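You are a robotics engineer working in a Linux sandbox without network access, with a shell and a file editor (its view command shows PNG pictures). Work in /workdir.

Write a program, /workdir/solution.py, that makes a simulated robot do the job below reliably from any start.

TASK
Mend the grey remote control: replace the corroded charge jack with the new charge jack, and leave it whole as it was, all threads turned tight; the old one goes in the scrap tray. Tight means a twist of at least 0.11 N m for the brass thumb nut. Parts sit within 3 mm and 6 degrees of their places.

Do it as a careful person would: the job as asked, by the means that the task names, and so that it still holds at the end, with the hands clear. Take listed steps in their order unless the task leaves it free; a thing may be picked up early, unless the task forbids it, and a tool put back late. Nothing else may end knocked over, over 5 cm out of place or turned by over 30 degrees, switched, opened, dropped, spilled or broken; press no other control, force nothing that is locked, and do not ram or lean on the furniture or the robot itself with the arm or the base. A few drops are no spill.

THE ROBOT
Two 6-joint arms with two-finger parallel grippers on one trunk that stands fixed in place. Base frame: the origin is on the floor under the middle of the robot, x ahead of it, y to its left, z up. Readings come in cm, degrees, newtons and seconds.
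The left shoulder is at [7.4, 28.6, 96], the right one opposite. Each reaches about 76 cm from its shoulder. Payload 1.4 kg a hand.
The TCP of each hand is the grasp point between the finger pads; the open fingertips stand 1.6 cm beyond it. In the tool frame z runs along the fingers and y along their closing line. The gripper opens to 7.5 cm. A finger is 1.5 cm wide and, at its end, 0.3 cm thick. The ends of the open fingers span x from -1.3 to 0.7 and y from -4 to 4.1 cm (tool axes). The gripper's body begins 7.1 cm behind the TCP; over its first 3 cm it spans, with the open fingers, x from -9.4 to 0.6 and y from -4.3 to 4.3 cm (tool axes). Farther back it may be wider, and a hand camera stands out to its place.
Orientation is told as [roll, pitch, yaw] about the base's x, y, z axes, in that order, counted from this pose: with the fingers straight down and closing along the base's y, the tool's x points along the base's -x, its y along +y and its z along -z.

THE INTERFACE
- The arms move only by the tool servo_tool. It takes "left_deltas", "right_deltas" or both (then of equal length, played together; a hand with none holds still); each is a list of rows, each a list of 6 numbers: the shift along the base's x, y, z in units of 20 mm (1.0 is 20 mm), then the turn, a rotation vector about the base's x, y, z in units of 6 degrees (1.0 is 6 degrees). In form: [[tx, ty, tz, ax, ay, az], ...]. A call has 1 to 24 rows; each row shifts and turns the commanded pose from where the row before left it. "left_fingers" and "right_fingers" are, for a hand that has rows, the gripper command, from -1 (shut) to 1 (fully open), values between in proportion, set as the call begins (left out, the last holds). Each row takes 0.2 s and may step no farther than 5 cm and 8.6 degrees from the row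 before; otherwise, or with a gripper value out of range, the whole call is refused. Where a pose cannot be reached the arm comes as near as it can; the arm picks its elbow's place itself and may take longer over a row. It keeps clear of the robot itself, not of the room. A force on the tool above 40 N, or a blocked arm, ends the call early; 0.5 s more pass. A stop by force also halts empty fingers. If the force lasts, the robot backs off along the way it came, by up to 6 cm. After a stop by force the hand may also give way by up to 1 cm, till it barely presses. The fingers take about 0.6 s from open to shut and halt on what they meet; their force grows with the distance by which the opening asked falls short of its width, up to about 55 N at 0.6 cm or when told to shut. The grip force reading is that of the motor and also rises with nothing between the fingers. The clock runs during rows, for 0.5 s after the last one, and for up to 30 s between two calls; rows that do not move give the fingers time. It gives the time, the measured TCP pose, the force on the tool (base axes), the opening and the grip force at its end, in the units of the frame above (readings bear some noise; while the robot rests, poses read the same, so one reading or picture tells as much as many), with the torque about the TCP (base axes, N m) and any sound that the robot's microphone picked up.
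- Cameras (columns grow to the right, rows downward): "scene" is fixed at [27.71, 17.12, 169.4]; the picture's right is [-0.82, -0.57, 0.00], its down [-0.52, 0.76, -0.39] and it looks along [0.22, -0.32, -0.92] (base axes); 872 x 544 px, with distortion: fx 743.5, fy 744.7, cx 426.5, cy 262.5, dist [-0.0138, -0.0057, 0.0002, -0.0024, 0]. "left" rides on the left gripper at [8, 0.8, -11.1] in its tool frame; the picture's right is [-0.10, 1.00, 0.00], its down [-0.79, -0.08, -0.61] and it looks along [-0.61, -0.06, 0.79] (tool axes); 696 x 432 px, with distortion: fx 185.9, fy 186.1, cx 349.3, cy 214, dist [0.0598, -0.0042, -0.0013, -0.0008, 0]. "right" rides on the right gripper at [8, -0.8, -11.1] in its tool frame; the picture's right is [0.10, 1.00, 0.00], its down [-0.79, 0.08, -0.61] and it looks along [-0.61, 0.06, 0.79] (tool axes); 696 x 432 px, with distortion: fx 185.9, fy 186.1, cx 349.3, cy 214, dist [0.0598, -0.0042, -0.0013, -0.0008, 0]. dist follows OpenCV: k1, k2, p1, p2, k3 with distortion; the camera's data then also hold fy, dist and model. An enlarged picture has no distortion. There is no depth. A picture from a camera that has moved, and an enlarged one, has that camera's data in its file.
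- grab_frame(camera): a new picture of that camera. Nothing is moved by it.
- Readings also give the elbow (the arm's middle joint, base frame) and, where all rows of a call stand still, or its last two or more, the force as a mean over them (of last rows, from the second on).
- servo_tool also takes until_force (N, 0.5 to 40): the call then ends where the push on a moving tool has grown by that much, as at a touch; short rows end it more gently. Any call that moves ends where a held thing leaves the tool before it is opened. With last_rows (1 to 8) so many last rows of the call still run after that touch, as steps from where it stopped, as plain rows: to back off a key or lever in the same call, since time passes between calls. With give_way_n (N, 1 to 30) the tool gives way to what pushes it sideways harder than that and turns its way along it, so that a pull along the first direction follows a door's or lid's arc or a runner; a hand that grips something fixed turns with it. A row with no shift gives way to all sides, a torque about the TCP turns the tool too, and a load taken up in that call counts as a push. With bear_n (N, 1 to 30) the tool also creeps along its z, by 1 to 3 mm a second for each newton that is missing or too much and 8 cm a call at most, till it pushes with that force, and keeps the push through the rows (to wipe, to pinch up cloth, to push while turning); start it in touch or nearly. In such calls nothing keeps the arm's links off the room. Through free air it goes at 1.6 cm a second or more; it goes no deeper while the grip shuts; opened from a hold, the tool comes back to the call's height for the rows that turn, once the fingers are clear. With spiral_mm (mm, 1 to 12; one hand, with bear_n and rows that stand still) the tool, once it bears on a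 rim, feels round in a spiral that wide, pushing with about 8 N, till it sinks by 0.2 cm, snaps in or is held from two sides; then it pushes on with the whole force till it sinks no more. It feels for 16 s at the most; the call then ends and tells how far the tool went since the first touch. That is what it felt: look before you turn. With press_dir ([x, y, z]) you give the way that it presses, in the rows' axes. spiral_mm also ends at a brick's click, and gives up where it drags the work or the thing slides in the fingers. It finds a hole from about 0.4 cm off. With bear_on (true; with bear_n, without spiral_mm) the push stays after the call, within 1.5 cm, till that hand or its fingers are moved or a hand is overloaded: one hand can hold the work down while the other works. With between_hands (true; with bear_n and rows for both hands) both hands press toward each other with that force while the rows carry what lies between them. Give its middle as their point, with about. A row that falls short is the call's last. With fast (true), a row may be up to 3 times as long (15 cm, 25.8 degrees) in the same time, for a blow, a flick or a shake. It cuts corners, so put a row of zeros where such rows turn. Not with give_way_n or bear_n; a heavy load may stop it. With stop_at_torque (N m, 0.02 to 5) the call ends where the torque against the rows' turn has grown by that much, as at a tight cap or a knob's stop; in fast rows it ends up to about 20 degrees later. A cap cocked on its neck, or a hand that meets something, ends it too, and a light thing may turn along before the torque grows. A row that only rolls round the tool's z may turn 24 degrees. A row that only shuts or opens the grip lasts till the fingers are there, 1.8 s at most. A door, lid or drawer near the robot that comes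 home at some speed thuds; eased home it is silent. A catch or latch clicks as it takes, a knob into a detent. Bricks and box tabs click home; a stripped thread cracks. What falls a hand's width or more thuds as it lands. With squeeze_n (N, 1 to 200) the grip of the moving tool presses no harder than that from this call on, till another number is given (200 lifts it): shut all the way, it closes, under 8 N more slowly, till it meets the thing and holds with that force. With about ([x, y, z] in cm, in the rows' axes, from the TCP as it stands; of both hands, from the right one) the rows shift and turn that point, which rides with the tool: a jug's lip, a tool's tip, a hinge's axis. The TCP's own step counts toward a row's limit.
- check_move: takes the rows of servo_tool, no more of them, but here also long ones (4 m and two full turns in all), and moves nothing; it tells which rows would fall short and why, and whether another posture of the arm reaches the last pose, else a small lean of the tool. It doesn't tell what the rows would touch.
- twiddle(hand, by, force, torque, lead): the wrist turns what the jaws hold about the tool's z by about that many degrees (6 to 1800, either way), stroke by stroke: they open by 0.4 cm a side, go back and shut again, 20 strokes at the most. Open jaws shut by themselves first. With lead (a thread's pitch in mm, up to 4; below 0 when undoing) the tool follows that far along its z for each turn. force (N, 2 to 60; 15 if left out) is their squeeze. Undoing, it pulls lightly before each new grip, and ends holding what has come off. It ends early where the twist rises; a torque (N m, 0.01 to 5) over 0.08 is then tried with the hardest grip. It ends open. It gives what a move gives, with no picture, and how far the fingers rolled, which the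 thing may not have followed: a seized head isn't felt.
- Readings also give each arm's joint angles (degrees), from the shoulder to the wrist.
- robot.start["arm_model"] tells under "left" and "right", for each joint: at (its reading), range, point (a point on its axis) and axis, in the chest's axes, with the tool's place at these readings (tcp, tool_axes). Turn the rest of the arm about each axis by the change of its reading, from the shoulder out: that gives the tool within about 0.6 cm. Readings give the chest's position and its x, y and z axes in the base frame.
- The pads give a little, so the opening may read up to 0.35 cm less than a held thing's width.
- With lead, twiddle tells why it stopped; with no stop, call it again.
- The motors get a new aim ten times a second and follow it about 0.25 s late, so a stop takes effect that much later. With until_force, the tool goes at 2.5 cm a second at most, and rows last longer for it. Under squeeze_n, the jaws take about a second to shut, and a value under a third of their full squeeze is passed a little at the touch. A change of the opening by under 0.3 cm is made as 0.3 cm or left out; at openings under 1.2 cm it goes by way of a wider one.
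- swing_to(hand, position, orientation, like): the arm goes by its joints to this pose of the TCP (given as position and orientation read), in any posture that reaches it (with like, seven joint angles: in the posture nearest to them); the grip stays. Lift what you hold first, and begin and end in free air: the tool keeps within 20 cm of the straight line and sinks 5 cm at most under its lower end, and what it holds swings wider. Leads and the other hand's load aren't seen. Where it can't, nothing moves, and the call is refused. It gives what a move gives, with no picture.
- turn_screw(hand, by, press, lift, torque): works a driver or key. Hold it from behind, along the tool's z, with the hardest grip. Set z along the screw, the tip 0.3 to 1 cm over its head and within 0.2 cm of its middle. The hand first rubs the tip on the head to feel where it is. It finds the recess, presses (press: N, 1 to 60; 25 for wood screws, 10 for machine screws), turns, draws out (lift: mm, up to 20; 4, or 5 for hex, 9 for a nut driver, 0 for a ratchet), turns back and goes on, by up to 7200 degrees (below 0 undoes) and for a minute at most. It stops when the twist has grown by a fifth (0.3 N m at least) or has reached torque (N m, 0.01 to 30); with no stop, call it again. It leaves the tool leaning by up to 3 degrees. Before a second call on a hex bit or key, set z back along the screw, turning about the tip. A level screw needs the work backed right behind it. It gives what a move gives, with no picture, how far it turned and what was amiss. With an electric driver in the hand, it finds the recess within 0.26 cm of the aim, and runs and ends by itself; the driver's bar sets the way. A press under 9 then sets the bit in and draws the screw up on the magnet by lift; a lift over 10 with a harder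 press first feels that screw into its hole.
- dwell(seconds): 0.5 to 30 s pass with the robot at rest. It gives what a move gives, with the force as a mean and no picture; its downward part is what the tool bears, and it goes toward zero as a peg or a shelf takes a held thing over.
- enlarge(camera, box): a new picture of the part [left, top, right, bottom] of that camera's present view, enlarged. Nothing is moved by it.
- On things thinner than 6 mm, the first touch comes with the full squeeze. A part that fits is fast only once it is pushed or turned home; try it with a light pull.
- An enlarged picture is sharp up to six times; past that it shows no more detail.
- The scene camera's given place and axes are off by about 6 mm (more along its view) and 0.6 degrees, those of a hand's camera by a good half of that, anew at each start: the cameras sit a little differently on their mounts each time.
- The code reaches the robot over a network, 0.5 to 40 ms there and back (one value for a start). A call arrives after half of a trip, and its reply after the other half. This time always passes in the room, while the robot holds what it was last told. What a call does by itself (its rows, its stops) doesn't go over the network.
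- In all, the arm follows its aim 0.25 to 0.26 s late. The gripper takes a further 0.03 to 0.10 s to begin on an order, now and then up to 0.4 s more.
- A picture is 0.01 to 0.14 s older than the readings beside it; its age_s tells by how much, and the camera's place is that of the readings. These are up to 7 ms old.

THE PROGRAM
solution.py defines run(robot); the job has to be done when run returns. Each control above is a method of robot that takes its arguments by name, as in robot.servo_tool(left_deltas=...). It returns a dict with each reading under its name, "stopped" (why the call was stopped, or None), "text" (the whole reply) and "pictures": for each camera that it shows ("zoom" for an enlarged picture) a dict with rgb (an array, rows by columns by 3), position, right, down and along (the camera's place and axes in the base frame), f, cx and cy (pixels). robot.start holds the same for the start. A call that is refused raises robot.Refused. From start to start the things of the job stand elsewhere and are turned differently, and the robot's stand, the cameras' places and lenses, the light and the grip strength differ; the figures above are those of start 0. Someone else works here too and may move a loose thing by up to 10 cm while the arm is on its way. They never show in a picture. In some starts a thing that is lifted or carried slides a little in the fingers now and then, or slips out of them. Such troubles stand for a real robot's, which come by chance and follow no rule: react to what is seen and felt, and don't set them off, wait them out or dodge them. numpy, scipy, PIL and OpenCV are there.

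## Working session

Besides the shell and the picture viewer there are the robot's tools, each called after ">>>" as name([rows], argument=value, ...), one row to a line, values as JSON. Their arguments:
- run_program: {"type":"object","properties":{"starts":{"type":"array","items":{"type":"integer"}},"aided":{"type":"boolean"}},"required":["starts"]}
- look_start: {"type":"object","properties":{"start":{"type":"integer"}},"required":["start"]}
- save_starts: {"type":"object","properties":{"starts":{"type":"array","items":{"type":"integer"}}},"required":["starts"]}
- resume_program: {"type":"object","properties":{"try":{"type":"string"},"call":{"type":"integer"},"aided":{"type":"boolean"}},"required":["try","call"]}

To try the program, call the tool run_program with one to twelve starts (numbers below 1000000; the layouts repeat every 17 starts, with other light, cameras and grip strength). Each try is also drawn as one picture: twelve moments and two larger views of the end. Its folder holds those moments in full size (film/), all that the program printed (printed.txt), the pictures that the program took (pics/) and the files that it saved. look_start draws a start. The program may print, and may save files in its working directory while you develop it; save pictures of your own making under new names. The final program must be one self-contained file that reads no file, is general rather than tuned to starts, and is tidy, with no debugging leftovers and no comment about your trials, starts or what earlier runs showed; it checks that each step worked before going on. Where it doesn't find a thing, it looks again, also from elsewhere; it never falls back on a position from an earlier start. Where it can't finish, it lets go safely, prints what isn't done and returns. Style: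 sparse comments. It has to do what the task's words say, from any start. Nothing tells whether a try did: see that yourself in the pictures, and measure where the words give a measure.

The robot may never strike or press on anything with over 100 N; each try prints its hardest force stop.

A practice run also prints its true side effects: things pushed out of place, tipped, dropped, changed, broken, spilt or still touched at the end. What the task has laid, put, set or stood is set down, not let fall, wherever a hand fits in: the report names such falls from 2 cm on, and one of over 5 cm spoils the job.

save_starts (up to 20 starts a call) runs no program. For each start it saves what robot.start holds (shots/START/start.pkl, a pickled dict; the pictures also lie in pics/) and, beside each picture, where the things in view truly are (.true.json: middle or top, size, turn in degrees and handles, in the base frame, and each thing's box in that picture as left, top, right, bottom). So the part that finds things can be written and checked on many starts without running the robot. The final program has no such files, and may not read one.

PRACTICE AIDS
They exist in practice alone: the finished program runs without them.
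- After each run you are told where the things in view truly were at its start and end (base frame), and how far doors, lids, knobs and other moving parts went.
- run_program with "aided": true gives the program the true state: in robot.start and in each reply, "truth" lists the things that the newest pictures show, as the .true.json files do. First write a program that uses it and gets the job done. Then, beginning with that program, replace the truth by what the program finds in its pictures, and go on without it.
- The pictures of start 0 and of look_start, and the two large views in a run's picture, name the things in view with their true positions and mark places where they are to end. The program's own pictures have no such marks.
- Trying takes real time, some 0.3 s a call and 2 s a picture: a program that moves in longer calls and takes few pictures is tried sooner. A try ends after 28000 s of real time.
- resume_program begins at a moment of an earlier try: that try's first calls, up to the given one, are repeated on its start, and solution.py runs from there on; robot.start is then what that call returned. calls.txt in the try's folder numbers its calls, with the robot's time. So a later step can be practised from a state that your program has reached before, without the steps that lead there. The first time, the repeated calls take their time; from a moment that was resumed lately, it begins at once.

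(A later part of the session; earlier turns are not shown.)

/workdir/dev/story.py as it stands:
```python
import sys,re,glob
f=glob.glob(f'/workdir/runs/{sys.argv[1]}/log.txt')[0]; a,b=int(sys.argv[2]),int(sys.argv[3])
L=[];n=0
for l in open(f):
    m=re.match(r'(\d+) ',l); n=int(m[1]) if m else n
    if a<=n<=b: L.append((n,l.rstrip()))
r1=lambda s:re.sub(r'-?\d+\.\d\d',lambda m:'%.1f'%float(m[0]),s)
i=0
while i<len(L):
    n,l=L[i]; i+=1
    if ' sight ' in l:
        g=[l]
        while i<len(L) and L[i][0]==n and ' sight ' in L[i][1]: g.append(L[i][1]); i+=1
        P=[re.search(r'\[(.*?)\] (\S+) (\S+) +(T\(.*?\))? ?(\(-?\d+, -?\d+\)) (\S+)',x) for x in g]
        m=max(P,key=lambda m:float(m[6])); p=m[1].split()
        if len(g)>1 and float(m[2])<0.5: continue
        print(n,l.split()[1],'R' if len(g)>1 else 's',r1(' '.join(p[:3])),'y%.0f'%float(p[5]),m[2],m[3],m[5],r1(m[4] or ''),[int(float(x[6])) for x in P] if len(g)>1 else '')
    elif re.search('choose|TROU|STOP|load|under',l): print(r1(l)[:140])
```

```bash
cd /workdir && ls src dev | head -80 && wc -l src/*.py && cat src/e_bench.py
```

```text
dev:
__pycache__
an1.py
an2.py
base.py
build.py
collect1.py
collect2.py
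devtools.py
drv.sh
eba.py
ed.py
fing.py
fing2.py
fit1.py
fit2.py
jackcol.py
kcal.py
lag2.py
lag3.py
lag4.py
lag5.py
lagdata.py
lib.py
mfit.py
mount2.pkl
moves.py
ortho.py
partshots.py
peek.py
plot.py
rake.py
rig.py
sfm.pkl
sfm.py
show.py
showkept.py
sighterr.py
slips.py
solution_050.py
spottest.py
src_050
story.py
tw.sh
under.py
views0.pkl
views1.pkl
views2.pkl

src:
a_geometry.py
b_models.py
c_vision.py
d_arm.py
e_bench.py
f_job.py
   95 src/a_geometry.py
  210 src/b_models.py
  167 src/c_vision.py
  409 src/d_arm.py
  473 src/e_bench.py
  445 src/f_job.py
 1799 total
# ---------------------------------------------------------------- finding, picking and placing

def slack(x, y, z, degrees=1.5):
    return spread(np.array([x, y, z]), degrees)


class Bench:
    VIEWS = [(3, 13, 17, 0), (-1, 15, 14, 10), (-2, 10, 16, -35), (10, 16, 15, -60), (-4, 3, 15, -80), (12, 18, 17, 0)]

    def __init__(self, robot):
        self.robot = robot
        self.left, self.right = self.arms = Arm(robot, "left"), Arm(robot, "right")
        self.left.other, self.right.other = self.right, self.left
        self.parts = self.nut, self.clamp, self.pack, self.old, self.new, self.tray = make_parts()
        for part in self.parts[:4]:
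            part.pose = part.seat
        self.resting, self.chosen = set(), []

    def fitter(self, part):
        return self.left if part.yaw < 0 else self.right

    def rest(self, arm):
        if arm not in self.resting:
            arm.travel(arm.to_work @ hand_at(29, 36 * arm.side, BENCH_HEIGHT + 19, -20 * arm.side, -11))
            self.resting.add(arm)

    def use(self, arm):
        """Give this arm the room."""
        self.rest(arm.other)
        self.resting.discard(arm)
        return arm

    def views(self, arm):
        """Take the hand from one view of its side of the mat to the next."""
        for x, y, z, yaw in self.VIEWS:
            self.use(arm).travel(hand_at(x, 4 + y * arm.side, z, yaw * arm.side, -5), 14,
                                 opening=None if arm.load else 7.5)
            yield

    def get_bearings(self):
        pictures = dict(self.robot.start["pictures"])
        for height in BENCH_HEIGHT + np.array([0, 0, 4, -4]):
            shots = {name: Shot(pictures[name]) for name in ("scene", "left", "right")}
            for arm in self.arms:
                arm.mask(shots[arm.name])
            _, work = max((spot_remote(s, height) for s in shots.values()), key=lambda found: found[0])
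            for arm in self.arms:
                arm.locate(work)
            if all(self.calibrate(arm, height) for arm in self.arms):
                self.find(self.tray)
                self.find(self.new)
                return
            for arm in self.arms:
                self.rest(arm)
            for name in shots:
                pictures[name] = self.robot.grab_frame(camera=name)["pictures"][name]
        raise Trouble("the remote control was not found")

    def calibrate(self, arm, height):
        for _ in self.views(arm):
            shot = Shot(self.robot.grab_frame(camera=arm.name)["pictures"][arm.name])
            arm.mask(shot)
            score, work = spot_remote(shot, height)
            LOG(arm, "spot", score, work)
            if score > 0.36 and (score > 0.45 or norm(apply(arm.to_work, work[:3, 3])) < 12):
                arm.locate(work)
            if arm.fix():
                break
        else:
            return False
        for part in self.tray, self.new:
            if part.pose is None:
                self.recognise(arm, part, self.patches_on_mat(arm), [UPRIGHT])
        for x, y, yaw in ((-3, 19, 0), (-3, 15, 20), (0, 22, -15)):
            arm.travel(hand_at(x, 4 + y * arm.side, 9, yaw * arm.side))
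            if arm.find_fingers():
                return True
        return False

    # Seeing the parts.

    @staticmethod
    def picture(arm, points, hidden):
        shot = arm.zoom(apply(inv(arm.tool), points))
        for place, low, high in hidden:
            shot.hide(apply(inv(arm.camera) @ place, corners(low, high)))
        return shot

    def sight(self, arm, part, place, reach=1.5, lies=None):
        """Fit the part near this pose; given lies, in the best of them and turned any way.

        Gives the pose, the share of its edges that match and the share that is in view.
        """
        around = apply(place, part.corners(np.array([reach, reach, 0.5])))
        rays = np.linspace(apply(place, part.corners(-0.2)), arm.camera[:3, 3], 40)
        in_front = [box for box in self.loose_things(part)
                    if clearance(np.concatenate(rays), [box]) < 0 < clearance(rays[0], [box])]
        shot = self.picture(arm, around, REMOTE_BOXES + in_front if place[2, 3] < 2.5 else [])
        view, fits = inv(arm.camera) @ place, []
        for lie in lies or [part.lie]:
            part.lay(lie)
            middle, edges = part.box.mean(0), np.copy(part.marked if lies else part.edges)
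            if over_mat(place[:3, 3]) < 0:
                edges[:, 4] = ANY
            scale = shot.f / apply(view, middle)[2]
            turns = [0] if part.round else range(0, 360, 8) if lies else range(-10, 11, 5)
            vague = part.tumbled and not part.long  # its size tells too little of its distance
            guesses = [turned(pose((0, 0, z)), (0, 0, turn * DEG), middle)
                       for turn in turns for z in ((0,) if lies or vague else (-0.6, 0, 0.6))]
            doubt = np.r_[1, 1, 0.06 if vague else 0.3, np.radians([0.7, 0.7, 0.1 if part.round else 8])]
            D, share, count = shot.match(view, edges, doubt, reach * scale, guesses, max(2, round(scale / 20)))
            shown = [shot.share_shown(carried(T, edges)) for T in (view, view @ D)]
            score = count * (2 - 1 / max(share, 0.01)) - 4 * part.tumbled
            fits.append((score, lie, place @ D, share * (shown[1] > 0.6 * shown[0]), shown[bool(lies)]))
            LOG(arm, "sight", part.name, place @ D, share, shown[1], shot if lie == (lies or [lie])[-1] else "", TRUTH(arm, part), lie, score)
        _, lie, *found = max(fits, key=lambda fit: fit[0])
        part.lay(lie)
        return found

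    def survey(self, arm, places, remote=REMOTE_BOXES):
        """The colours at these places, and whether each is clear of all that is known."""
        shot = self.picture(arm, places[::7, ::7].reshape(-1, 3), remote + self.loose_things())
        return shot.colours(apply(inv(arm.camera), places))

    def patches_on_mat(self, arm):
        """All that isn't blue."""
        places = grid(MAT[0] + 0.5, MAT[1] - 0.5, 0.7, 0.15)
        rgb, shown = self.survey(arm, places)
        warmth = sum(tints(rgb))
        return blobs(shown & (warmth > 0.55 * np.percentile(warmth[shown], 30)), places - (0, 0, 0.7), 5)

    def patches_beside_mat(self, arm):
        """All that stands out from the bare bench."""
        places = grid(MAT[0] - (4, 8), MAT[1] + 3, -0.5, 0.15)
        rgb, shown = self.survey(arm, places)
        shown &= (over_mat(places) < 0) & (sum(tints(rgb)) > -0.1)
        looks = np.dstack([*tints(rgb), np.log(rgb.mean(-1) + 8) / 4])
        odd = norm(looks - np.median(looks[shown], axis=0), axis=-1) > 0.16
        return blobs(shown & odd, places + (0, 0, 0.5 - MAT_THICKNESS), 5)

    def recognise(self, arm, part, patches, lies):
        """Note the part's pose if it is one of these patches."""
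        for patch in patches:
            middle, sides, _ = cv2.minAreaRect(patch[:, :2].astype(np.float32))
            part.lay(UPRIGHT)
            if clearance([(*middle, 0.7)], self.obstacles()) > 0 and all(
                    0.4 * size < side < size + 3 for size, side in zip(part.size, sorted(sides))):
                guess = flat(*middle, patch[0, 2]) @ pose(-part.box.mean(0) * (1, 1, 0))
                place, share, shown = self.sight(arm, part, guess, 1 + part.size[1] / 2, lies)
                plain = min(over_mat(middle), over_mat(place[:3, 3])) > 0.5 and norm((place - arm.camera)[:3, 3]) < 38
                if share > (0.62 if plain or part.long else 0.78) and shown > 0.6:
                    # Bare faces look alike, so a part that is being righted goes on the same way round.
                    mistaken = part is not self.clamp and part.rolling @ place[:3, :3] @ part.righting < -0.8
                    part.pose = place @ flat(0, 0, 0, 180 * mistaken)
                    return True
        return False

    def search_bench(self, part):
        if part.lost_at is None:
            arms = self.arms if part.yaw < 0 or part is self.tray else self.arms[::-1]
        else:
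            arms = self.arms if part.lost_at[1] > 4 else self.arms[::-1]
        for arm in arms:
            for _ in self.views(arm):
                arm.fix()
                if any(self.recognise(arm, part, patches(arm), part.lies)
                       for patches in (self.patches_on_mat, self.patches_beside_mat)):
                    return True
                if part is self.old and self.tray.pose is not None:
                    place, share, shown = self.sight(arm, part, raised(self.tray.pose, 0.4), 4, part.lies)
                    if share > 0.7 and shown > 0.6:
                        part.pose = place
                        return True
        return False

    def search_seat(self, part):
        if part.seat is None:
            return False
        part.lay(UPRIGHT)
        arm = self.use(self.fitter(part))
        arm.travel(raised(part.seat @ part.grip(self.seat_pitch(part)), 3.5), opening=5)
        self.seated(arm, part)
        return part.pose is not None

    def peek_under(self, side, half):
        """Where something breaks the even shade along this side of the case, or None."""
        arm, view = self.choose([(abs(yaw) / 30 + pitch / 15, 7.5, arm, side @ hand_at(-3.5, 0, 8, yaw, pitch))
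                                 for arm in self.arms for yaw in range(-80, 81, 20) for pitch in (-25, -11)])
        self.use(arm).travel(view, opening=7.5)
        arm.fix()
        places = apply(side, grid((-2, -half), (2.5, half), 0.6, 0.15))
        rgb, shown = self.survey(arm, places, [RAISED_CASE, *REMOTE_BOXES[1:]])
        logs = np.log(rgb + 8)
        odd = norm(logs - median_filter(logs, (45, 1, 1), mode="nearest"), axis=-1)
        odd = cv2.GaussianBlur(np.minimum(odd, 1.2) * shown, (0, 0), 5)
        LOG(arm, "under", float(odd.max()), places.reshape(-1, 3)[odd.argmax()])
        return places.reshape(-1, 3)[odd.argmax()] if odd.max() > 0.3 else None

    def search_under_case(self, part):
        for side in () if part.long else OPEN_SIDES:
            with contextlib.suppress(NoRoom):
                spot = self.peek_under(*side)
                if spot is not None:
                    self.sweep_out(part, spot)
                    if self.search_bench(part):
                        return True
        return False

    def find(self, part):
        """Unless its place is known, look for the part on the bench, at its seat and under the case."""
        searches = [self.search_bench, self.search_seat]
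        if part.lost_at is not None and part.seat is not None and norm((part.lost_at - part.seat[:3, 3])[:2]) < 2:
            searches.reverse()
        if part.pose is None and not any(search(part) for search in (*searches, self.search_under_case)):
            raise Trouble(f"the {part.name} was not found")

    def seated(self, arm, part):
        arm.fix()
        part.pose, share, _ = self.sight(arm, part, part.seat, 0.8)
        if share < (0.34 if part.round else 0.55):  # the nut's flanks mirror the clamp
            part.lose(part.seat)
            return False
        return (abs(gap(part.pose, raised(part.seat, -0.12))) < slack(0.3, 0.3, 0.37, 5.5)).all()

    def still_there(self, arm, part):
        """Whether the part lies about where it was; its pose is noted anew."""
        place, share, shown = self.sight(arm, part, part.pose)
        if shown < 0.45:
            return True
        if share < (0.5 if part.tumbled else 0.55):
            part.lose(part.pose)
            return False
        part.pose, shift = place, gap(part.pose, place)
        return norm(shift[:2]) < 2 and abs(shift[5]) < 15 * DEG

    def check(self, arm, part):
        if not self.still_there(arm, part):
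            raise Trouble(f"the {part.name} has moved")

    def check_load(self, arm):
        """See how the part sits in the fingers now."""
        part, tips = arm.load, pose(TIPS)
        if arm.empty:
            raise Trouble(f"the {part.name} slipped from the fingers")
        shot = arm.zoom(apply(arm.held, part.corners(0.8)))
        edges = carried(inv(tips) @ arm.held, part.edges)
        scale, turns = shot.f / 14, [0] if part.round else (0, -6, 6)
        guesses = [pose((0, 0, z), (0, turn * DEG, 0)) for z in (0, 0.4, -0.4) for turn in turns]
        doubt = np.r_[0.15, 0.05, 0.2, np.radians([0.5, 1 if part.round else 4, 0.5])]
        D, share, _ = shot.match(inv(arm.mount) @ tips, edges, doubt, 0.5 * scale, guesses, max(2, round(scale / 20)))
        LOG(arm, "load", gap(np.eye(4), D), share, _, shot, arm.tool @ tips @ D @ inv(tips) @ arm.held, TRUTH(arm, part))
        if share > 0.55:
            seen, middle = tips @ D @ inv(tips) @ arm.held, part.box.mean(0)
            # A small part's distance is seen badly, so along the line of sight the likeliest shift is taken.
            ray, likely = apply(seen, middle) - arm.mount[:3, 3], np.array([0.08, 0.05, 0.2])
            shift, ray = (apply(seen, middle) - apply(arm.held, middle)) / likely, ray / norm(ray)
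            back = -(ray / likely) @ shift / (norm(ray / likely) ** 2 + (part.size.max() / 0.3) ** 2)
            arm.held = pose(back * ray) @ seen

    # Choosing grips and places.

    def loose_things(self, but=None):
        return [(part.pose, *part.box) for part in self.parts if part.pose is not None and part is not but]

    def obstacles(self, but=None):
        loose = self.loose_things(but)
        if but is not None and but.pose[2, 3] < -0.6:
            loose.append((np.eye(4), (*MAT[0], -MAT_THICKNESS), (*MAT[1], -0.2)))
        return REMOTE_BOXES + KEEP_OUT + [(self.left.to_work, *TRUNK)] + loose

    def choose(self, options, but=None, least=0.1, proviso=lambda option: True):
        """Of options (cost, opening, arm, tool pose, ...) the cheapest that is in reach and has room.

        A pose that was chosen before is dearer, as it may not have worked.
        """
        points, boxes = {width: hand_points(width) for width in {o[1] for o in options}}, self.obstacles(but)
        rated = []
        for option in options:
            cost, opening, _, tool = option[:4]
            room = clearance(apply(tool, points[opening]), boxes)
            repeats = sum((abs(tool - T) < (0.1, 0.1, 0.1, 2)).all() for T in self.chosen)
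            rated.append((cost + repeats ** 2 / 2 + 2.5 / np.clip(room, 0.1, 1 + least), room, option))
        for _, room, option in sorted(rated, key=lambda entry: entry[0]):
            if room > least and option[2].reaches(option[3]) and proviso(option):
                LOG(option[2], "choose", option[0], room, option[3] @ FINGERS_DOWN)
                self.chosen.append(option[3])
                return option[2:]
        raise NoRoom("no hand has room there")

    def seat_pitch(self, part):
        """The least lean at which the hand reaches the part's seat."""
        for height, pitch in (4.2, -11), (4.2, -15), (4.2, -19), (3, -19), (3, -23), (3, -27), (3, -31):
            if self.fitter(part).posture(raised(part.seat, height) @ part.grip(pitch)) is not None:
                return pitch
        raise Trouble(f"the {part.name}'s place is out of reach")

    def useful_grips(self, part):
        """The hands, leans and turns that serve to fit the part or, if it has tumbled, to tip it back."""
        if part is self.old:
            return [*itertools.product([self.left], (0, -11, -25), range(0, 360, 90))]
        if part.tumbled:
            leans, turns = ((0, -11, -25), (0, 180)) if part.long else ((33, -38), range(0, 360, 90))
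            return [(arm, *grip) for grip in itertools.product(leans, turns)
                    if part.tipping(part.grip(*grip)) is not None for arm in self.arms]
        turns = range(0, 360, 20) if part.round else [0]
        return [*itertools.product([self.fitter(part)], [self.seat_pitch(part)], turns)]

    def grip_options(self, part):
        """The useful grips, and dearer ones that only serve to move the part."""
        useful = self.useful_grips(part)
        turns = range(0, 360, 20 if part.round else 180 if part.long else 90)
        leans = {0, -11, -25, -38, *(lean for _, lean, _ in useful)}
        shifts = [(0, 0, 0)] + {self.clamp: [(0, -2.5, 0), (0, 3.5, 0)], self.pack: [(0, 0, 0.7)]}.get(part, [])
        for hand, lean, turn, roll, shift in itertools.product(self.arms, leans, turns, (0, -15, 15), shifts):
            serves = (hand, lean, turn) in useful and roll == 0 and not any(shift)
            grip = pose(shift) @ part.grip(lean, turn)
            axis = flat(0, 0, 0, part.yaw + turn)[:3, 0]
            tips = apply(grip, TIPS)
            rolled = turned(raised(grip, max(0, abs(roll) / 22 - tips[2])), axis * roll * DEG, tips)
            detour = 3 + abs(lean + 11) / 40 + abs(roll) / 20 + 2 * any(shift)
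            cost = abs(yaw_of(part.pose @ grip) - part.yaw) / 300 if serves else detour
            yield cost, part.across(grip) + 1.4, hand, part.pose @ rolled, rolled, grip, serves

    def close_on(self, arm, part, goal, grip, squeeze=35):
        """Shut the fingers on the part, which has the grip `grip` with the tool at `goal`."""
        across = part.across(grip)
        error = gap(np.eye(4), inv(arm.tool) @ goal) * (1, 0, 1, 0, 1, 0)
        arm.grip(0, squeeze_n=squeeze)
        if abs(arm.width - across + 0.1) > 0.3:
            arm.grip(across + 1.2)
            part.lose(part.pose)
            raise Trouble(f"the fingers missed the {part.name}")
        arm.load, arm.held, part.pose = part, advanced(np.eye(4), error) @ inv(grip), None

    def release(self, arm, room=1.1):
        part, arm.load = arm.load, None
        part.pose = arm.tool @ arm.held
        arm.relax()
        arm.grip(arm.width + room)
        return part

    def grasp(self, hand, part, rolled, grip):
        """Lift the part off the bench, coming in the pose `rolled` to get the grip `grip`."""
        self.use(hand).travel(raised(part.pose @ rolled, part.size[2] + 1.5), opening=part.across(grip) + 1.4)
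        hand.fix()
        for height in (part.size[2] - 0.3, 0):
            self.check(hand, part)
            hand.go(raised(part.pose @ rolled, height), 0.5)
            hand.settle(raised(part.pose @ rolled, height), slack(0.2, 0.2, 0.3 if height else 0.12, 2.5))
        self.check(hand, part)
        hand.settle(part.pose @ rolled, slack(0.12, 0.12, 0.1, 2.5))
        body = apply(part.pose, part.points)
        lift = max([(*step, 1.5) for step in [(0, 0), *circle(1, 4)]],  # clear of the case's lower edge
                   key=lambda step: min(clearance(body + step, REMOTE_BOXES[:1]), 0.6))
        self.close_on(hand, part, part.pose @ rolled, grip)
        hand.go(pose(lift) @ hand.tool, 0.5)
        self.check_load(hand)

    def sweeps(self, spot):
        """The ways to put the clamp in behind this spot and swing it outward, as options to choose from."""
        solid = self.obstacles(self.clamp)
        hollow, hand = [RAISED_CASE, *solid[1:]], hand_points(1.8)
        bar = grid((-0.9, -2.8), (1, 2.8), 1, 0.6).reshape(-1, 3)
        for yaw, sense, degrees in itertools.product(range(0, 360, 10), (1, -1), (30, 45, 60, 75)):
            start = flat(*spot[:2], 0.35, yaw) @ pose((-2.6 * sense, 1.2, 0))
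            pivot = apply(start, (2.6 * sense, 6.8, 0))
            swing = [turned(start, (0, 0, sense * turn * DEG), pivot) for turn in range(0, degrees + 1, 15)]
            track = np.array([apply(T, (1.9 * sense, -1.2, 0.3)) for T in swing])
            room = min(clearance(track[-1:], solid), over_mat(track[-1]), 3)
            entries = [start @ pose((0, y, 0)) for y in range(9)] if room > 1 and clearance(track, hollow) > 0.8 else []
            entry = next((T for T in entries if clearance(apply(T, bar), solid) > 0.6), None)
            for turn, pitch in itertools.product((90, -90), (0, -11, -25)) if entry is not None else ():
                path, grip = [raised(entry, 7), entry, *swing], hand_at(0, 6.2, 0.7, turn, pitch)
                free = clearance(np.concatenate([apply(T, np.r_[apply(grip, hand), bar]) for T in path]), hollow)
                for arm in self.arms if free > 0.35 else ():
                    cost = 6 / (room + 1) + degrees / 100 + 0.5 / min(free, 1)
                    yield cost, 3.2, arm, self.clamp.pose @ grip, grip, path

    def sweep_out(self, part, spot):
        """Get a small part away from the case, with the clamp for a wiper."""
        clamp = self.clamp
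        self.find(clamp)
        if part.long or clamp.tumbled or clamp.pose[2, 3] > 1:
            raise Trouble(f"the {part.name} lies where no hand gets at it")
        part.lose(pose(spot))
        in_reach = lambda option: all(option[2].posture(T @ option[4]) is not None for T in option[5])
        arm, _, grip, path = self.choose([*self.sweeps(spot)], clamp, proviso=in_reach)
        self.grasp(arm, clamp, grip, grip)
        arm.travel(path[0] @ inv(arm.held))
        arm.fix()
        for T in path[1:]:
            arm.go(T @ inv(arm.held), 0.5)
            arm.settle(T @ inv(arm.held), slack(0.3, 0.3, 0.25, 3), arm.held[:3, 3], 2)
            LOG(arm, "sweep", T, arm.tool @ arm.held, TRUTH(arm, clamp), TRUTH(arm, part), arm.zoom(corners((-12, -8, 0), (10, 8, 3))))
        arm.go(path[-1] @ pose((0, 2, 0.3)) @ inv(arm.held), 0.5)
        self.park(arm)

    def pick(self, part):
        """Take the part from the bench with the grip for fitting it; first move or tip it if need be."""
        for _ in range(7):
            self.find(part)
            try:
                hand, _, rolled, grip, serves = self.choose([*self.grip_options(part)], part)
            except NoRoom:
                self.sweep_out(part, part.pose[:3, 3])
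                continue
            self.grasp(hand, part, rolled, grip)
            if not serves:
                self.park(hand)
            elif part.tumbled and part is not self.old:
                self.tip_over(hand, part.tipping(grip))
            else:
                return
        raise Trouble(f"the {part.name} could not be gripped the right way")

    def lower(self, arm, goal):
        """Bring the held part down till the bench takes it."""
        arm.travel(raised(goal, 2.5))
        meant = goal @ arm.held
        self.check_load(arm)
        goal = pose((meant - goal @ arm.held)[:3, 3]) @ goal
        arm.align(raised(goal, 2.5), slack(0.3, 0.3, 0.4, 2), looks=1)
        for depth in (0.7, 1.3, 1.9, 2.5):
            arm.go(raised(goal, -depth), 0.35)
            if arm.tool[2, 3] > goal[2, 3] - depth + 0.35:
                break

    def set_down(self, arm, goal):
        self.lower(arm, goal)
        part = self.release(arm)
        part.pose = flat(*part.pose[:3, 3], yaw_of(part.pose))
        arm.go(raised(arm.tool, part.size[2] + 0.5), 0.6)
        place, share, shown = self.sight(arm, part, part.pose)
        if share > 0.55 and shown > 0.45:
            part.pose = place

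    def free_spot(self, arm, grip, proviso=lambda option: True):
        """A tool pose that stands the held part on the mat with this grip."""
        part, boxes, options = arm.load, self.obstacles(), []
        liked = {self.nut: (6, -18), self.clamp: (-4, -19), self.pack: (-6, 22)}.get(part, (-1, 22))
        body = np.concatenate(np.linspace(part.corners(), part.corners()[::-1], 5))
        spots = grid((-7, -22), (17, 29), 0, 1 + part.tumbled).reshape(-1, 3)
        spots = spots[norm((spots - apply(arm.to_work, arm.chain.points[0]))[:, :2], axis=1) < 60]
        for spot, yaw in itertools.product(spots, range(-180, 180, 20) if part.tumbled else range(-90, 91, 30)):
            place = flat(*spot, yaw)
            outline = apply(place, body)
            inside = over_mat(outline).min()
            room = min(clearance(outline, boxes), 5) if inside > (1 if part.tumbled else -2.2) else 0
            if room > 1 + part.tumbled:
                cost = norm(spot[:2] - liked) / 10 + abs(yaw) / 40 * (not part.tumbled) + 6 / room - min(inside, 1) / 3
                options.append((cost, round(arm.width + 1.6, 1), arm, place @ grip, place))
        return self.choose(sorted(options, key=lambda option: option[0])[:1500], None, 0.6, proviso)[1]

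    def park(self, arm):
        """Set the held part down where it can be taken with a useful grip."""
        part, boxes = arm.load, self.obstacles()
        takers = [(hand, part.grip(*grip)) for hand, *grip in self.useful_grips(part)[:1 if part.round else None]]
        points = hand_points(part.across(takers[0][1]) + 1.6)
        can_be_taken = lambda option: any(
            clearance(apply(option[4] @ grip, points), boxes) > 0.8 and hand.reaches(option[4] @ grip)
            for hand, grip in takers)
        self.set_down(self.use(arm), self.free_spot(arm, inv(arm.held), can_be_taken))

    def tip_over(self, arm, tipping):
        part = arm.load
        drawn_back = lambda tool: pose(tool[:3, 2] * (-4, -4, -0.6) * part.long) @ tool
        self.lower(arm, self.free_spot(arm, tipping @ inv(arm.held), lambda option: arm.reaches(drawn_back(option[3]))))
        self.release(arm, 0.7 if part.long else 1.4)
        part.rolling = part.pose[:3, :3] @ part.righting
        part.lose(part.pose)
        if part.long:  # it leans on the lower finger
            arm.go(drawn_back(arm.tool), 0.5)
        arm.go(raised(arm.tool, 3), 0.6)
```

```bash
cd /workdir && python dev/story.py 065_start306 300 400 | cut -c1-220 | head -90
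```

```text
301 l load [-0.1 -0.0 0.2 -0.1 -1.1 0.1] 0.9 56 [-7.2 19.8 1.3 -2.6 -0.3 -29.8] T(-7.1 20.0 1.5 y-29 t0)
306 l load [0.1 0.0 -0.2 -0.0 1.1 -0.0] 0.9 55 [-0.0 12.4 6.7 -1.9 -4.0 0.2] T(-0.1 12.5 6.6 y1 t4)
331 l choose 5.8 0.8 [-0.6 23.1 3.2 15.5 -10.1 -62.9]
335 l s 0.7 22.8 -0.4 y30 0.85 1.00 (0, 0) T(0.3 22.9 -0.0 y30 t0) 
337 l s 0.7 22.6 -0.3 y30 0.84 1.00 (0, 0) T(0.3 22.9 -0.0 y30 t0) 
339 l s 0.9 22.5 -0.6 y30 0.63 1.00 (0, 0) T(0.3 22.9 -0.0 y30 t0) 
TROUBLE the fingers missed the battery pack
353 l R 0.3 22.9 -0.2 y30 0.92 1.00 (0, 0) T(0.3 22.9 -0.0 y30 t0) [110, 62, 62]
353 r choose 5.8 0.8 [0.1 22.4 3.4 -15.5 -10.7 122.6]
360 r s 0.2 23.8 0.1 y30 0.92 1.00 (0, 0) T(0.3 22.9 -0.0 y30 t0) 
362 r s 0.1 24.3 -0.1 y30 0.86 1.00 (0, 0) T(0.3 22.9 -0.0 y30 t0) 
364 r s 0.2 24.7 -0.3 y30 0.74 1.00 (0, 0) T(0.3 22.9 -0.0 y30 t0) 
TROUBLE the fingers missed the battery pack
383 l R 0.6 23.0 -0.2 y30 0.93 1.00 (0, 0) T(0.5 23.1 -0.0 y30 t0) [112, 70, 70]
383 l choose 6.0 0.9 [-0.1 23.3 3.5 16.6 -21.9 -66.1]
388 l s 0.6 22.7 -0.2 y31 0.90 1.00 (0, 0) T(0.5 23.1 -0.0 y30 t0) 
390 l s 0.7 22.6 -0.3 y31 0.88 1.00 (0, 0) T(0.5 23.1 -0.0 y30 t0) 
392 l s 0.7 22.7 -0.2 y31 0.82 0.98 (0, 0) T(0.5 23.1 -0.0 y30 t0) 
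TROUBLE the fingers missed the battery pack
```

```bash
cd /workdir && cat src/f_job.py
```

```text
# ---------------------------------------------------------------- the repair

THREAD_PITCH = 0.08
THREAD_END, STUD_TIP = 7.8, 8.3
TIGHT = 0.27  # N m over the wrist's own drag: well over what is asked, as the reading is rough
PULLING_GRIP = hand_at(0, 0.6, 1.55, -90, -27)  # on the pack, leant clear of the other hand


class Repair(Bench):

    def in_remote(self, part):
        self.find(part)
        return norm((part.pose - part.seat)[:3, 3]) < 1.8

    def grip_in_seat(self, arm, part, grip, tolerance):
        goal = raised(part.pose, max(0, part.seat[2, 3] - part.pose[2, 3])) @ grip
        over = raised(goal, max(1.8, 7 - apply(goal, TIPS)[2]))
        self.use(arm).travel(raised(over, 1.5), opening=part.size[0] + 1.1)
        if not arm.fix():
            raise Trouble("the remote control is not where it was")
        arm.go(over, 0.5)
        arm.align(over, slack(0.15, 0.2, 0.3))
        arm.go(goal, 0.4)
        arm.align(goal, tolerance)
        self.close_on(arm, part, goal, grip)

    def comes_free(self, arm, lift=0.7):
        """Try the held part with a light pull; it stays lifted if it comes."""
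        arm.fix()
        start = arm.tool
        arm.go(raised(start, lift), 0.25)
        arm.fix()
        free = arm.tool[2, 3] - start[2, 3] > 0.45 * lift
        LOG(arm, "free", arm.tool[2, 3] - start[2, 3], lift)
        if not free:
            arm.go(start, 0.25)
        return free

    def let_go_in_seat(self, arm):
        self.release(arm)
        arm.go(raised(arm.tool, 2.5), 0.5)

    # The thumb nut.

    def nut_grip(self, yaw, height):
        return pose((0, 0, height)) @ self.nut.grip(turn=yaw - self.nut.yaw)

    def stroke_ends(self):
        yaws = [yaw for yaw in range(-85, 170, 5) if self.right.posture(self.nut_grip(yaw, 9)) is not None]
        runs = np.split(yaws, np.flatnonzero(np.diff(yaws) > 5) + 1)
        longest = max(runs, key=len)
        if len(longest) < 22:
            raise Trouble("the thumb nut is out of reach")
        return longest[0] + 10, longest[-1] - 10

    def swing(self, start, degrees, rise=0.0, hop=0.0, **options):
        """Take the tool from the pose `start` round the stud."""
        arm, path = self.right, []
        for share in eased(int(abs(degrees) / (18 if hop else 12)) + 1):
            lift = rise * share + hop * np.sin(np.pi * share)
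            path += arm.line_to(flat(0, 0, lift, degrees * share) @ start, 9, path[-1] if path else arm.q)[-1:]
        arm.follow(path, fast=True, **options)

    def grip_nut(self, yaw, squeeze):
        """Come to the nut on its stud with this yaw and take it."""
        arm, nut = self.use(self.right), self.nut
        goal = self.nut_grip(yaw, nut.pose[2, 3])
        if norm(apply(arm.tool, TIPS) - apply(goal, TIPS)) < 0.8:
            now = yaw_of(arm.tool)
            self.swing(self.nut_grip(now, nut.pose[2, 3]), yaw - now, hop=0.5, learn=True)
        else:
            arm.travel(raised(goal, 3.5), opening=3)
            arm.align(raised(goal, 1.8), slack(0.15, 0.15, 0.3))
            arm.go(goal, 0.5)
        arm.fix()
        arm.settle(goal, slack(0.1, 0.1, 0.12))
        self.close_on(arm, nut, goal, nut.grip(), squeeze)
        return goal

    def leave_nut(self, height):
        self.release(self.right).pose = pose((0, 0, height))
        self.right.anchor()

    def take_nut_off(self):
        arm, nut = self.right, self.nut
        if not self.in_remote(nut):
            return
        low, high = self.stroke_ends()
        for _ in range(int(12 * 360 / (high - low))):
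            rise = THREAD_PITCH * (high - low) / 360
            height = min(nut.pose[2, 3] + rise, THREAD_END)
            self.swing(self.grip_nut(low, 50), high - low, rise)
            LOG(arm, "undone", height, TRUTH(arm, nut))
            if height > THREAD_END - 0.1 and self.comes_free(arm):
                arm.go(raised(arm.tool, 1), 0.4)
                return self.park(arm)
            self.leave_nut(height)
        raise Trouble("the thumb nut does not come off")

    def twists(self):
        """Turn on round the stud in small steps, giving the twist read after each."""
        arm = self.right
        start, q = arm.tool, arm.q
        for degrees in range(3, 40, 3):
            ahead = arm.line_to(flat(0, 0, 0, -degrees) @ start, 9, q)[-1]
            way, q = np.clip((ahead - q) / (0.3 * DEG), -1, 1) * (0, 0, 0, 1, 1, 1), ahead
            arm.send([q + arm.lead(q, way)] * 2)
            LOG(arm, "twist", degrees, arm.torque, (q - arm.q)[5] / DEG, arm.heard[-12:])
            yield arm.torque[2]

    def resistance(self, drag):
        """Turn on with a hard grip for as long as the nut resists; gives the most twist that it took."""
        self.right.grip(0, squeeze_n=200)
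        felt = []
        for twist in self.twists():
            felt.append(twist - drag)
            if felt[-1] > TIGHT or len(felt) > 4 and max(felt[-4:]) < 0.07:
                break
        return max(felt)

    def start_nut(self, yaw, stroke):
        """Set the nut on the stud and turn it till the thread holds it."""
        arm = self.right
        self.pick(self.nut)
        arm.held = arm.held @ flat(0, 0, 0, yaw_of(inv(arm.held)) - yaw)
        for _ in range(3):
            self.lower_onto_stud(arm, THREAD_END + 0.2)
            self.swing(pose((0, 0, THREAD_END)) @ inv(arm.held), -stroke - 30, force=(0, 0, -2))
            if not self.comes_free(arm):
                return self.leave_nut(THREAD_END - 0.05)
        raise Trouble("the thumb nut does not take the thread")

    def put_nut_on(self):
        arm, nut = self.right, self.nut
        low, high = self.stroke_ends()
        stroke, drag, felt = high - low - 35, None, [0, 0]
        if not self.in_remote(nut):
            self.start_nut(high, stroke)
        for _ in range(int(12 * 360 / stroke)):
            height = max(nut.pose[2, 3] - THREAD_PITCH * stroke / 360, nut.seat[2, 3])
            # With so light a grip the fingers slip before the thread is strained.
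            self.swing(self.grip_nut(high, 12), -stroke, force=(0, 0, -1))
            if drag is not None and height < nut.seat[2, 3] + 0.07:
                felt.append(self.resistance(drag))
            LOG(arm, "done", height, TRUTH(arm, nut))
            self.leave_nut(height)
            if drag is None:
                drag = max(0, np.median([*itertools.islice(self.twists(), 5)]))
            if felt[-1] > TIGHT or min(felt[-2:]) > 0.7 * TIGHT:
                break
        else:
            raise Trouble("the thumb nut does not come tight")
        arm.go(raised(arm.tool, 2.5), 0.5)
        arm.go(self.nut_grip(high - 30, STUD_TIP + 1.5))
        if not self.seated(arm, nut):
            raise Trouble("the thumb nut is not down on the clamp")

    # Taking parts out.

    def lift_clamp(self):
        arm, clamp = self.right, self.clamp
        self.grip_in_seat(arm, clamp, clamp.grip(self.seat_pitch(clamp)), slack(0.1, 0.2, 0.1))
        if not any(self.comes_free(arm, lift) for lift in (1.0, 1.6)):
            self.let_go_in_seat(arm)
            raise Trouble("the pack clamp does not lift")
        arm.go(raised(clamp.seat, 2.6) @ inv(arm.held), 0.4)

    @contextlib.contextmanager
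    def holding_down(self):
        """The right hand presses on the clamp's post meanwhile."""
        arm, press = self.right, pose((0.4, 1.6, 6.3), (27 * DEG, 0, 0)) @ hand_at(0, 0, 0, 0, -11)
        corner = (0.55, 0, 1.55)
        self.resting.discard(arm)
        arm.travel(pose((0, -4, 5.5)) @ press, opening=0)
        arm.fix()
        arm.go(raised(press, 2.8))
        arm.align(raised(press, 2.8), slack(0.2, 0.2, 0.3, 2))
        try:
            arm.go(press, 0.4)
            arm.drive([(press, (0, 8, -22), 8)], corner)
            yield
        finally:
            if arm.aim is not None:
                arm.bears([(press, (0, 0, 0), 8)], corner)
            arm.go(raised(press, 3))
            arm.go(pose((0, -5, 5.5)) @ press)

    def pull_out(self, part):
        arm, place = self.left, part.pose
        if part is self.pack:
            self.grip_in_seat(arm, part, PULLING_GRIP, slack(0.15, 0.3, 0.25))
        else:
            self.grip_in_seat(arm, part, part.grip(self.seat_pitch(part)), slack(0.12, 0.12, 0.15))
        start, upward = arm.tool, arm.straight_pull()
        rise = lambda: arm.tool[2, 3] - start[2, 3]
        with self.holding_down():
            arm.heard = ""
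            arm.grip(0, squeeze_n=200)
            for pull in range(4, 37, 2):
                jolted = not arm.bears([(start, pull * upward, 3)])
                # The arm bends under the pull, so the readings rise before the part does.
                if jolted or "pop" in arm.heard or rise() > 1.1 + 0.03 * pull:
                    if rise() < 1.6:
                        arm.go(pose((0, -0.2, 2)) @ start, 0.5)
                    break
            else:
                arm.drive([(start, (0, 0, 0), 5)])
        arm.fix()
        if rise() < 0.7:
            arm.go(start, 0.25)
            self.let_go_in_seat(arm)
            part.pose = place
            raise Trouble(f"the {part.name} does not come out")

    def take(self, part):
        """Get the part into the hand that fits it, from the mat or out of the remote."""
        if not self.in_remote(part):
            self.pick(part)
        elif part is self.clamp:
            self.lift_clamp()
        else:
            self.pull_out(part)

    def set_aside(self, part):
        if self.in_remote(part):
            self.take(part)
            self.park(self.fitter(part))

    def scrap_old_jack(self):
        arm, old, tray = self.left, self.old, self.tray
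        in_tray = lambda: (abs(apply(inv(tray.pose), old.pose[:3, 3])) < tray.box[1] - 0.5).all()
        self.find(tray)
        self.find(old)
        if in_tray():
            return
        self.take(old)
        for _ in range(4):
            self.find(tray)
            options = []
            for yaw, lean in itertools.product(range(-180, 180, 20), (0, 8, 16, 24)):
                goal = arm.leant(flat(*tray.pose[:2, 3], 0.4 + lean / 50, yaw) @ inv(arm.held), lean)
                options.append((abs(yaw) / 200 + lean / 10, 2.6, arm, goal))
            goal, before = self.choose(options, tray)[1], tray.pose
            self.use(arm).travel(raised(goal, 3))
            if self.still_there(arm, tray):
                break
        else:
            raise Trouble("the scrap tray keeps moving")
        self.set_down(arm, pose((*(tray.pose - before)[:2, 3], 0)) @ goal)
        if not in_tray():
            raise Trouble("the corroded jack does not lie in the tray")

    # Putting parts in.

    def lower_onto_stud(self, arm, height):
        """Set the held part's bore over the stud and work it down past the tip to this height."""
        at = lambda z, x=0, y=0: pose((x, y, z)) @ inv(arm.held)
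        self.use(arm).travel(at(STUD_TIP + 1.5))
        for _ in range(4):
            arm.fix()
            self.check_load(arm)
            bore = arm.held[:3, 3]
            arm.go(at(STUD_TIP + 0.3), 0.4)
            arm.align(at(STUD_TIP + 0.2), slack(0.08, 0.08, 0.15, 1.2), bore)
            arm.go(at(STUD_TIP - 0.7), 0.2)
            for _ in range(5):
                arm.fix()
                LOG(arm, "onstud", arm.tool @ arm.held, TRUTH(arm, arm.load))
                x, y, z = apply(arm.tool, bore)
                if z < height and np.hypot(x, y) < (0.11 if z > THREAD_END else 0.25):
                    return
                arm.go(at(z - 0.3, -0.4 * x, -0.4 * y), 0.2, force=(0, 0, -1))
            arm.go(at(STUD_TIP + 0.8), 0.4)
        raise Trouble(f"the {arm.load.name} does not go onto the stud")

    def put_clamp_on(self):
        arm, clamp = self.right, self.clamp
        self.take(clamp)
        self.lower_onto_stud(arm, STUD_TIP - 0.6)
        at = lambda z, yaw=0: clamp.seat @ flat(0, 0, z, yaw) @ inv(arm.held)
        for yaw in (0, 3, -3, 6, -6):
            arm.drive([(at(0.7, yaw), (0, 0, -1), 5)])
            arm.fix()
            LOG(arm, "onpin", arm.tool @ arm.held, TRUTH(arm, clamp))
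            if (arm.tool @ arm.held)[2, 3] < clamp.seat[2, 3] + 0.9:
                break
        else:
            raise Trouble("the pack clamp does not go onto its pin")
        arm.drive([(at(-0.3), (0, 0, -2), 6)])
        self.let_go_in_seat(arm)
        for _ in range(3):
            seated = self.seated(arm, clamp)
            if clamp.pose is None or abs(yaw_of(clamp.pose)) < 3:
                break
            arm.go(at(0), 0.4)  # a light pinch sets it straight
            arm.align(at(0), slack(0.06, 0.2, 0.15), looks=3)
            arm.grip(0, squeeze_n=5)
            arm.grip(arm.width + 1.1)
            arm.go(raised(arm.tool, 2.5), 0.5)
        if not seated:
            raise Trouble("the pack clamp is not seated")

    def put_pack_in(self):
        """One end goes in first and is pushed to the wall; then the pack is levelled and pressed down."""
        arm, pack = self.left, self.pack
        self.take(pack)
        at = lambda x, y, z, dip=0: pack.seat @ pose((x, y, z), (-dip * DEG, 0, 0)) @ inv(arm.held)
        off = lambda: (arm.tool @ arm.held - pack.seat)[:3, 3]
        self.use(arm).travel(at(0, 0, 3.5))
        for attempt in range(4):
            arm.fix()
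            self.check_load(arm)
            for height, tolerance in ((1.8, slack(0.1, 0.15, 0.25, 1)), (1.1, slack(0.15, 0.25, 0.15, 1))):
                arm.go(at(0, -0.3, height, 4), 0.4)
                arm.align(at(0, -0.3, height, 4), tolerance, looks=3)
            arm.drive([(at(0, 0.15, 1, 4), (0, 1.5, 0), 4)])
            arm.fix()  # LOG
            LOG(arm, "wall", arm.tool @ arm.held, TRUTH(arm, pack))
            for strength in (0, 1, 1.5, 1.5):
                side = -strength * np.sign(off()[0])
                arm.drive([(at(0.15 * side, 0.1, 0.2), (1.2 * side, 0.7, -3), 8)])
                arm.fix()
                LOG(arm, "bay", arm.tool @ arm.held, TRUTH(arm, pack))
                if off()[2] < 0.6 or abs(off()[1]) > 0.4:
                    break
            for push in range(8, 33, 4) if (abs(off()) < (0.25, 0.4, 0.9)).all() else ():
                arm.bears([(at(0, 0, -0.3), (0, 0, -push), 4)])
                arm.fix()
                LOG(arm, "press", arm.tool @ arm.held, TRUTH(arm, pack))
                if off()[2] < 0.12:
                    break
                arm.grip(0, squeeze_n=200)
            if off()[2] < 0.4:
                break
            arm.go(at(0, -0.3, 2.2), 0.4)
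        else:
            raise Trouble("the battery pack does not go into its bay")
        arm.drive([(at(0, 0, -0.3), (0, 0, 0), 4)])
        self.let_go_in_seat(arm)
        if not self.seated(arm, pack):
            raise Trouble("the battery pack is not seated")

    def slide_into_seat(self, arm, jack):
        """The jack is leant and slid along the wall, till its low edge meets the side of its seat."""
        at = lambda x, y, z, roll=0: jack.seat @ pose((x, y, z), (0, -roll * DEG, 0)) @ inv(arm.held)
        arm.go(at(0.3, -0.25, 1, 7), 0.4)
        arm.align(at(0.3, -0.25, 1, 7), slack(0.15, 0.15, 0.25, 2), arm.held[:3, 3], looks=3)
        LOG(arm, "hover", arm.tool @ arm.held, TRUTH(arm, jack))
        arm.go(at(0.3, 0.1, 0.9, 7), force=(0, 1, 0))
        arm.go(at(0.3, 0.05, 0.15, 7), 0.3, force=(0, 1, -1))
        side, level = 1, False
        for step in range(9):
            arm.fix()
            x, y, z = (arm.tool @ arm.held - jack.seat)[:3, 3]
            LOG(arm, "in", arm.tool @ arm.held, TRUTH(arm, jack))
            if level and z < 0.28 + 0.02 * step and abs(x) < 0.15:
                return True
            side = np.sign(x) if abs(x) > 0.1 else side
            level = step > 0 and not level and abs(x) < 0.1
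            if level:
                arm.go(at(x, y + 0.05, z - 0.45), 0.2, force=(-0.5 * side, 1, -1))
            else:
                arm.go(at(-(0.05 + 0.03 * step) * side, max(y, 0) + 0.05, z - 0.1, 7 * side), 0.2, force=(0, 1, -2.5))
        arm.go(raised(arm.tool, 0.7), 0.4)
        return False

    def put_new_jack_in(self):
        arm, jack, point = self.left, self.new, (0, 0, 2)
        self.take(jack)
        over = lambda z: jack.seat @ pose((0.2, -0.4, z)) @ inv(arm.held)
        self.use(arm).travel(over(3.8))
        arm.fix()
        self.check_load(arm)
        arm.go(over(3.1), 0.4)
        arm.align(over(3.1), slack(0.25, 0.2, 0.35, 3), arm.held[:3, 3], looks=3)
        arm.heard = ""
        if not any(self.slide_into_seat(arm, jack) for _ in range(3)):
            raise Trouble("the new jack does not go into its seat")
        start = arm.tool
        arm.grip(0, squeeze_n=200)
        arm.relax()
        for push in range(6, 36, 3):
            arm.bears([(start, (0, 0, -push), 2)], point)
            if "snap" in arm.heard:
                break
        else:
            raise Trouble("the new jack does not snap home")
        arm.drive([(start, (0, 0, 0), 5)], point)
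        self.let_go_in_seat(arm)

    # Running the steps.

    def recover(self):
        """Leave both hands empty."""
        for arm in self.arms:
            arm.relax()
            if arm.load and arm.empty:
                arm.load.lose(arm.tool @ arm.held)
                arm.load = None
        for arm in self.arms:
            if arm.load:
                self.use(arm)
                if norm((arm.tool @ arm.held - arm.load.seat)[:3, 3]) < 1.5 and not self.comes_free(arm, 1.2):
                    self.let_go_in_seat(arm)
                else:
                    self.park(arm)

    def withdraw(self):
        for arm in self.arms:
            self.rest(arm)

    def steps(self):
        return [("find the remote control", self.get_bearings),
                ("take the thumb nut off", self.take_nut_off),
                ("lift the pack clamp off", lambda: self.set_aside(self.clamp)),
                ("lift the battery pack out", lambda: self.set_aside(self.pack)),
                ("put the corroded jack in the scrap tray", self.scrap_old_jack),
                ("fit the new jack", self.put_new_jack_in),
                ("put the battery pack back", self.put_pack_in),
                ("put the pack clamp back", self.put_clamp_on),
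                ("screw the thumb nut tight", self.put_nut_on),
                ("take the hands away", self.withdraw)]

    def attempt(self, title, step, tries=8):
        for again in range(tries):
            try:
                if again:
                    self.recover()
                step()
                return True
            except (Trouble, self.robot.Refused) as trouble:
                print(f"While trying to {title}: {trouble}")
        return False


def run(robot):
    job = Repair(robot)
    steps = job.steps()
    for index, step in enumerate(steps):
        if not job.attempt(*step):
            job.attempt("let go", job.recover, 2)
            job.attempt(*steps[-1], 2)
            print("Not done: " + "; ".join(title for title, _ in steps[index:]))
            return
    print("The new jack is in, the remote control is whole again, and the old jack is in the scrap tray.")
```

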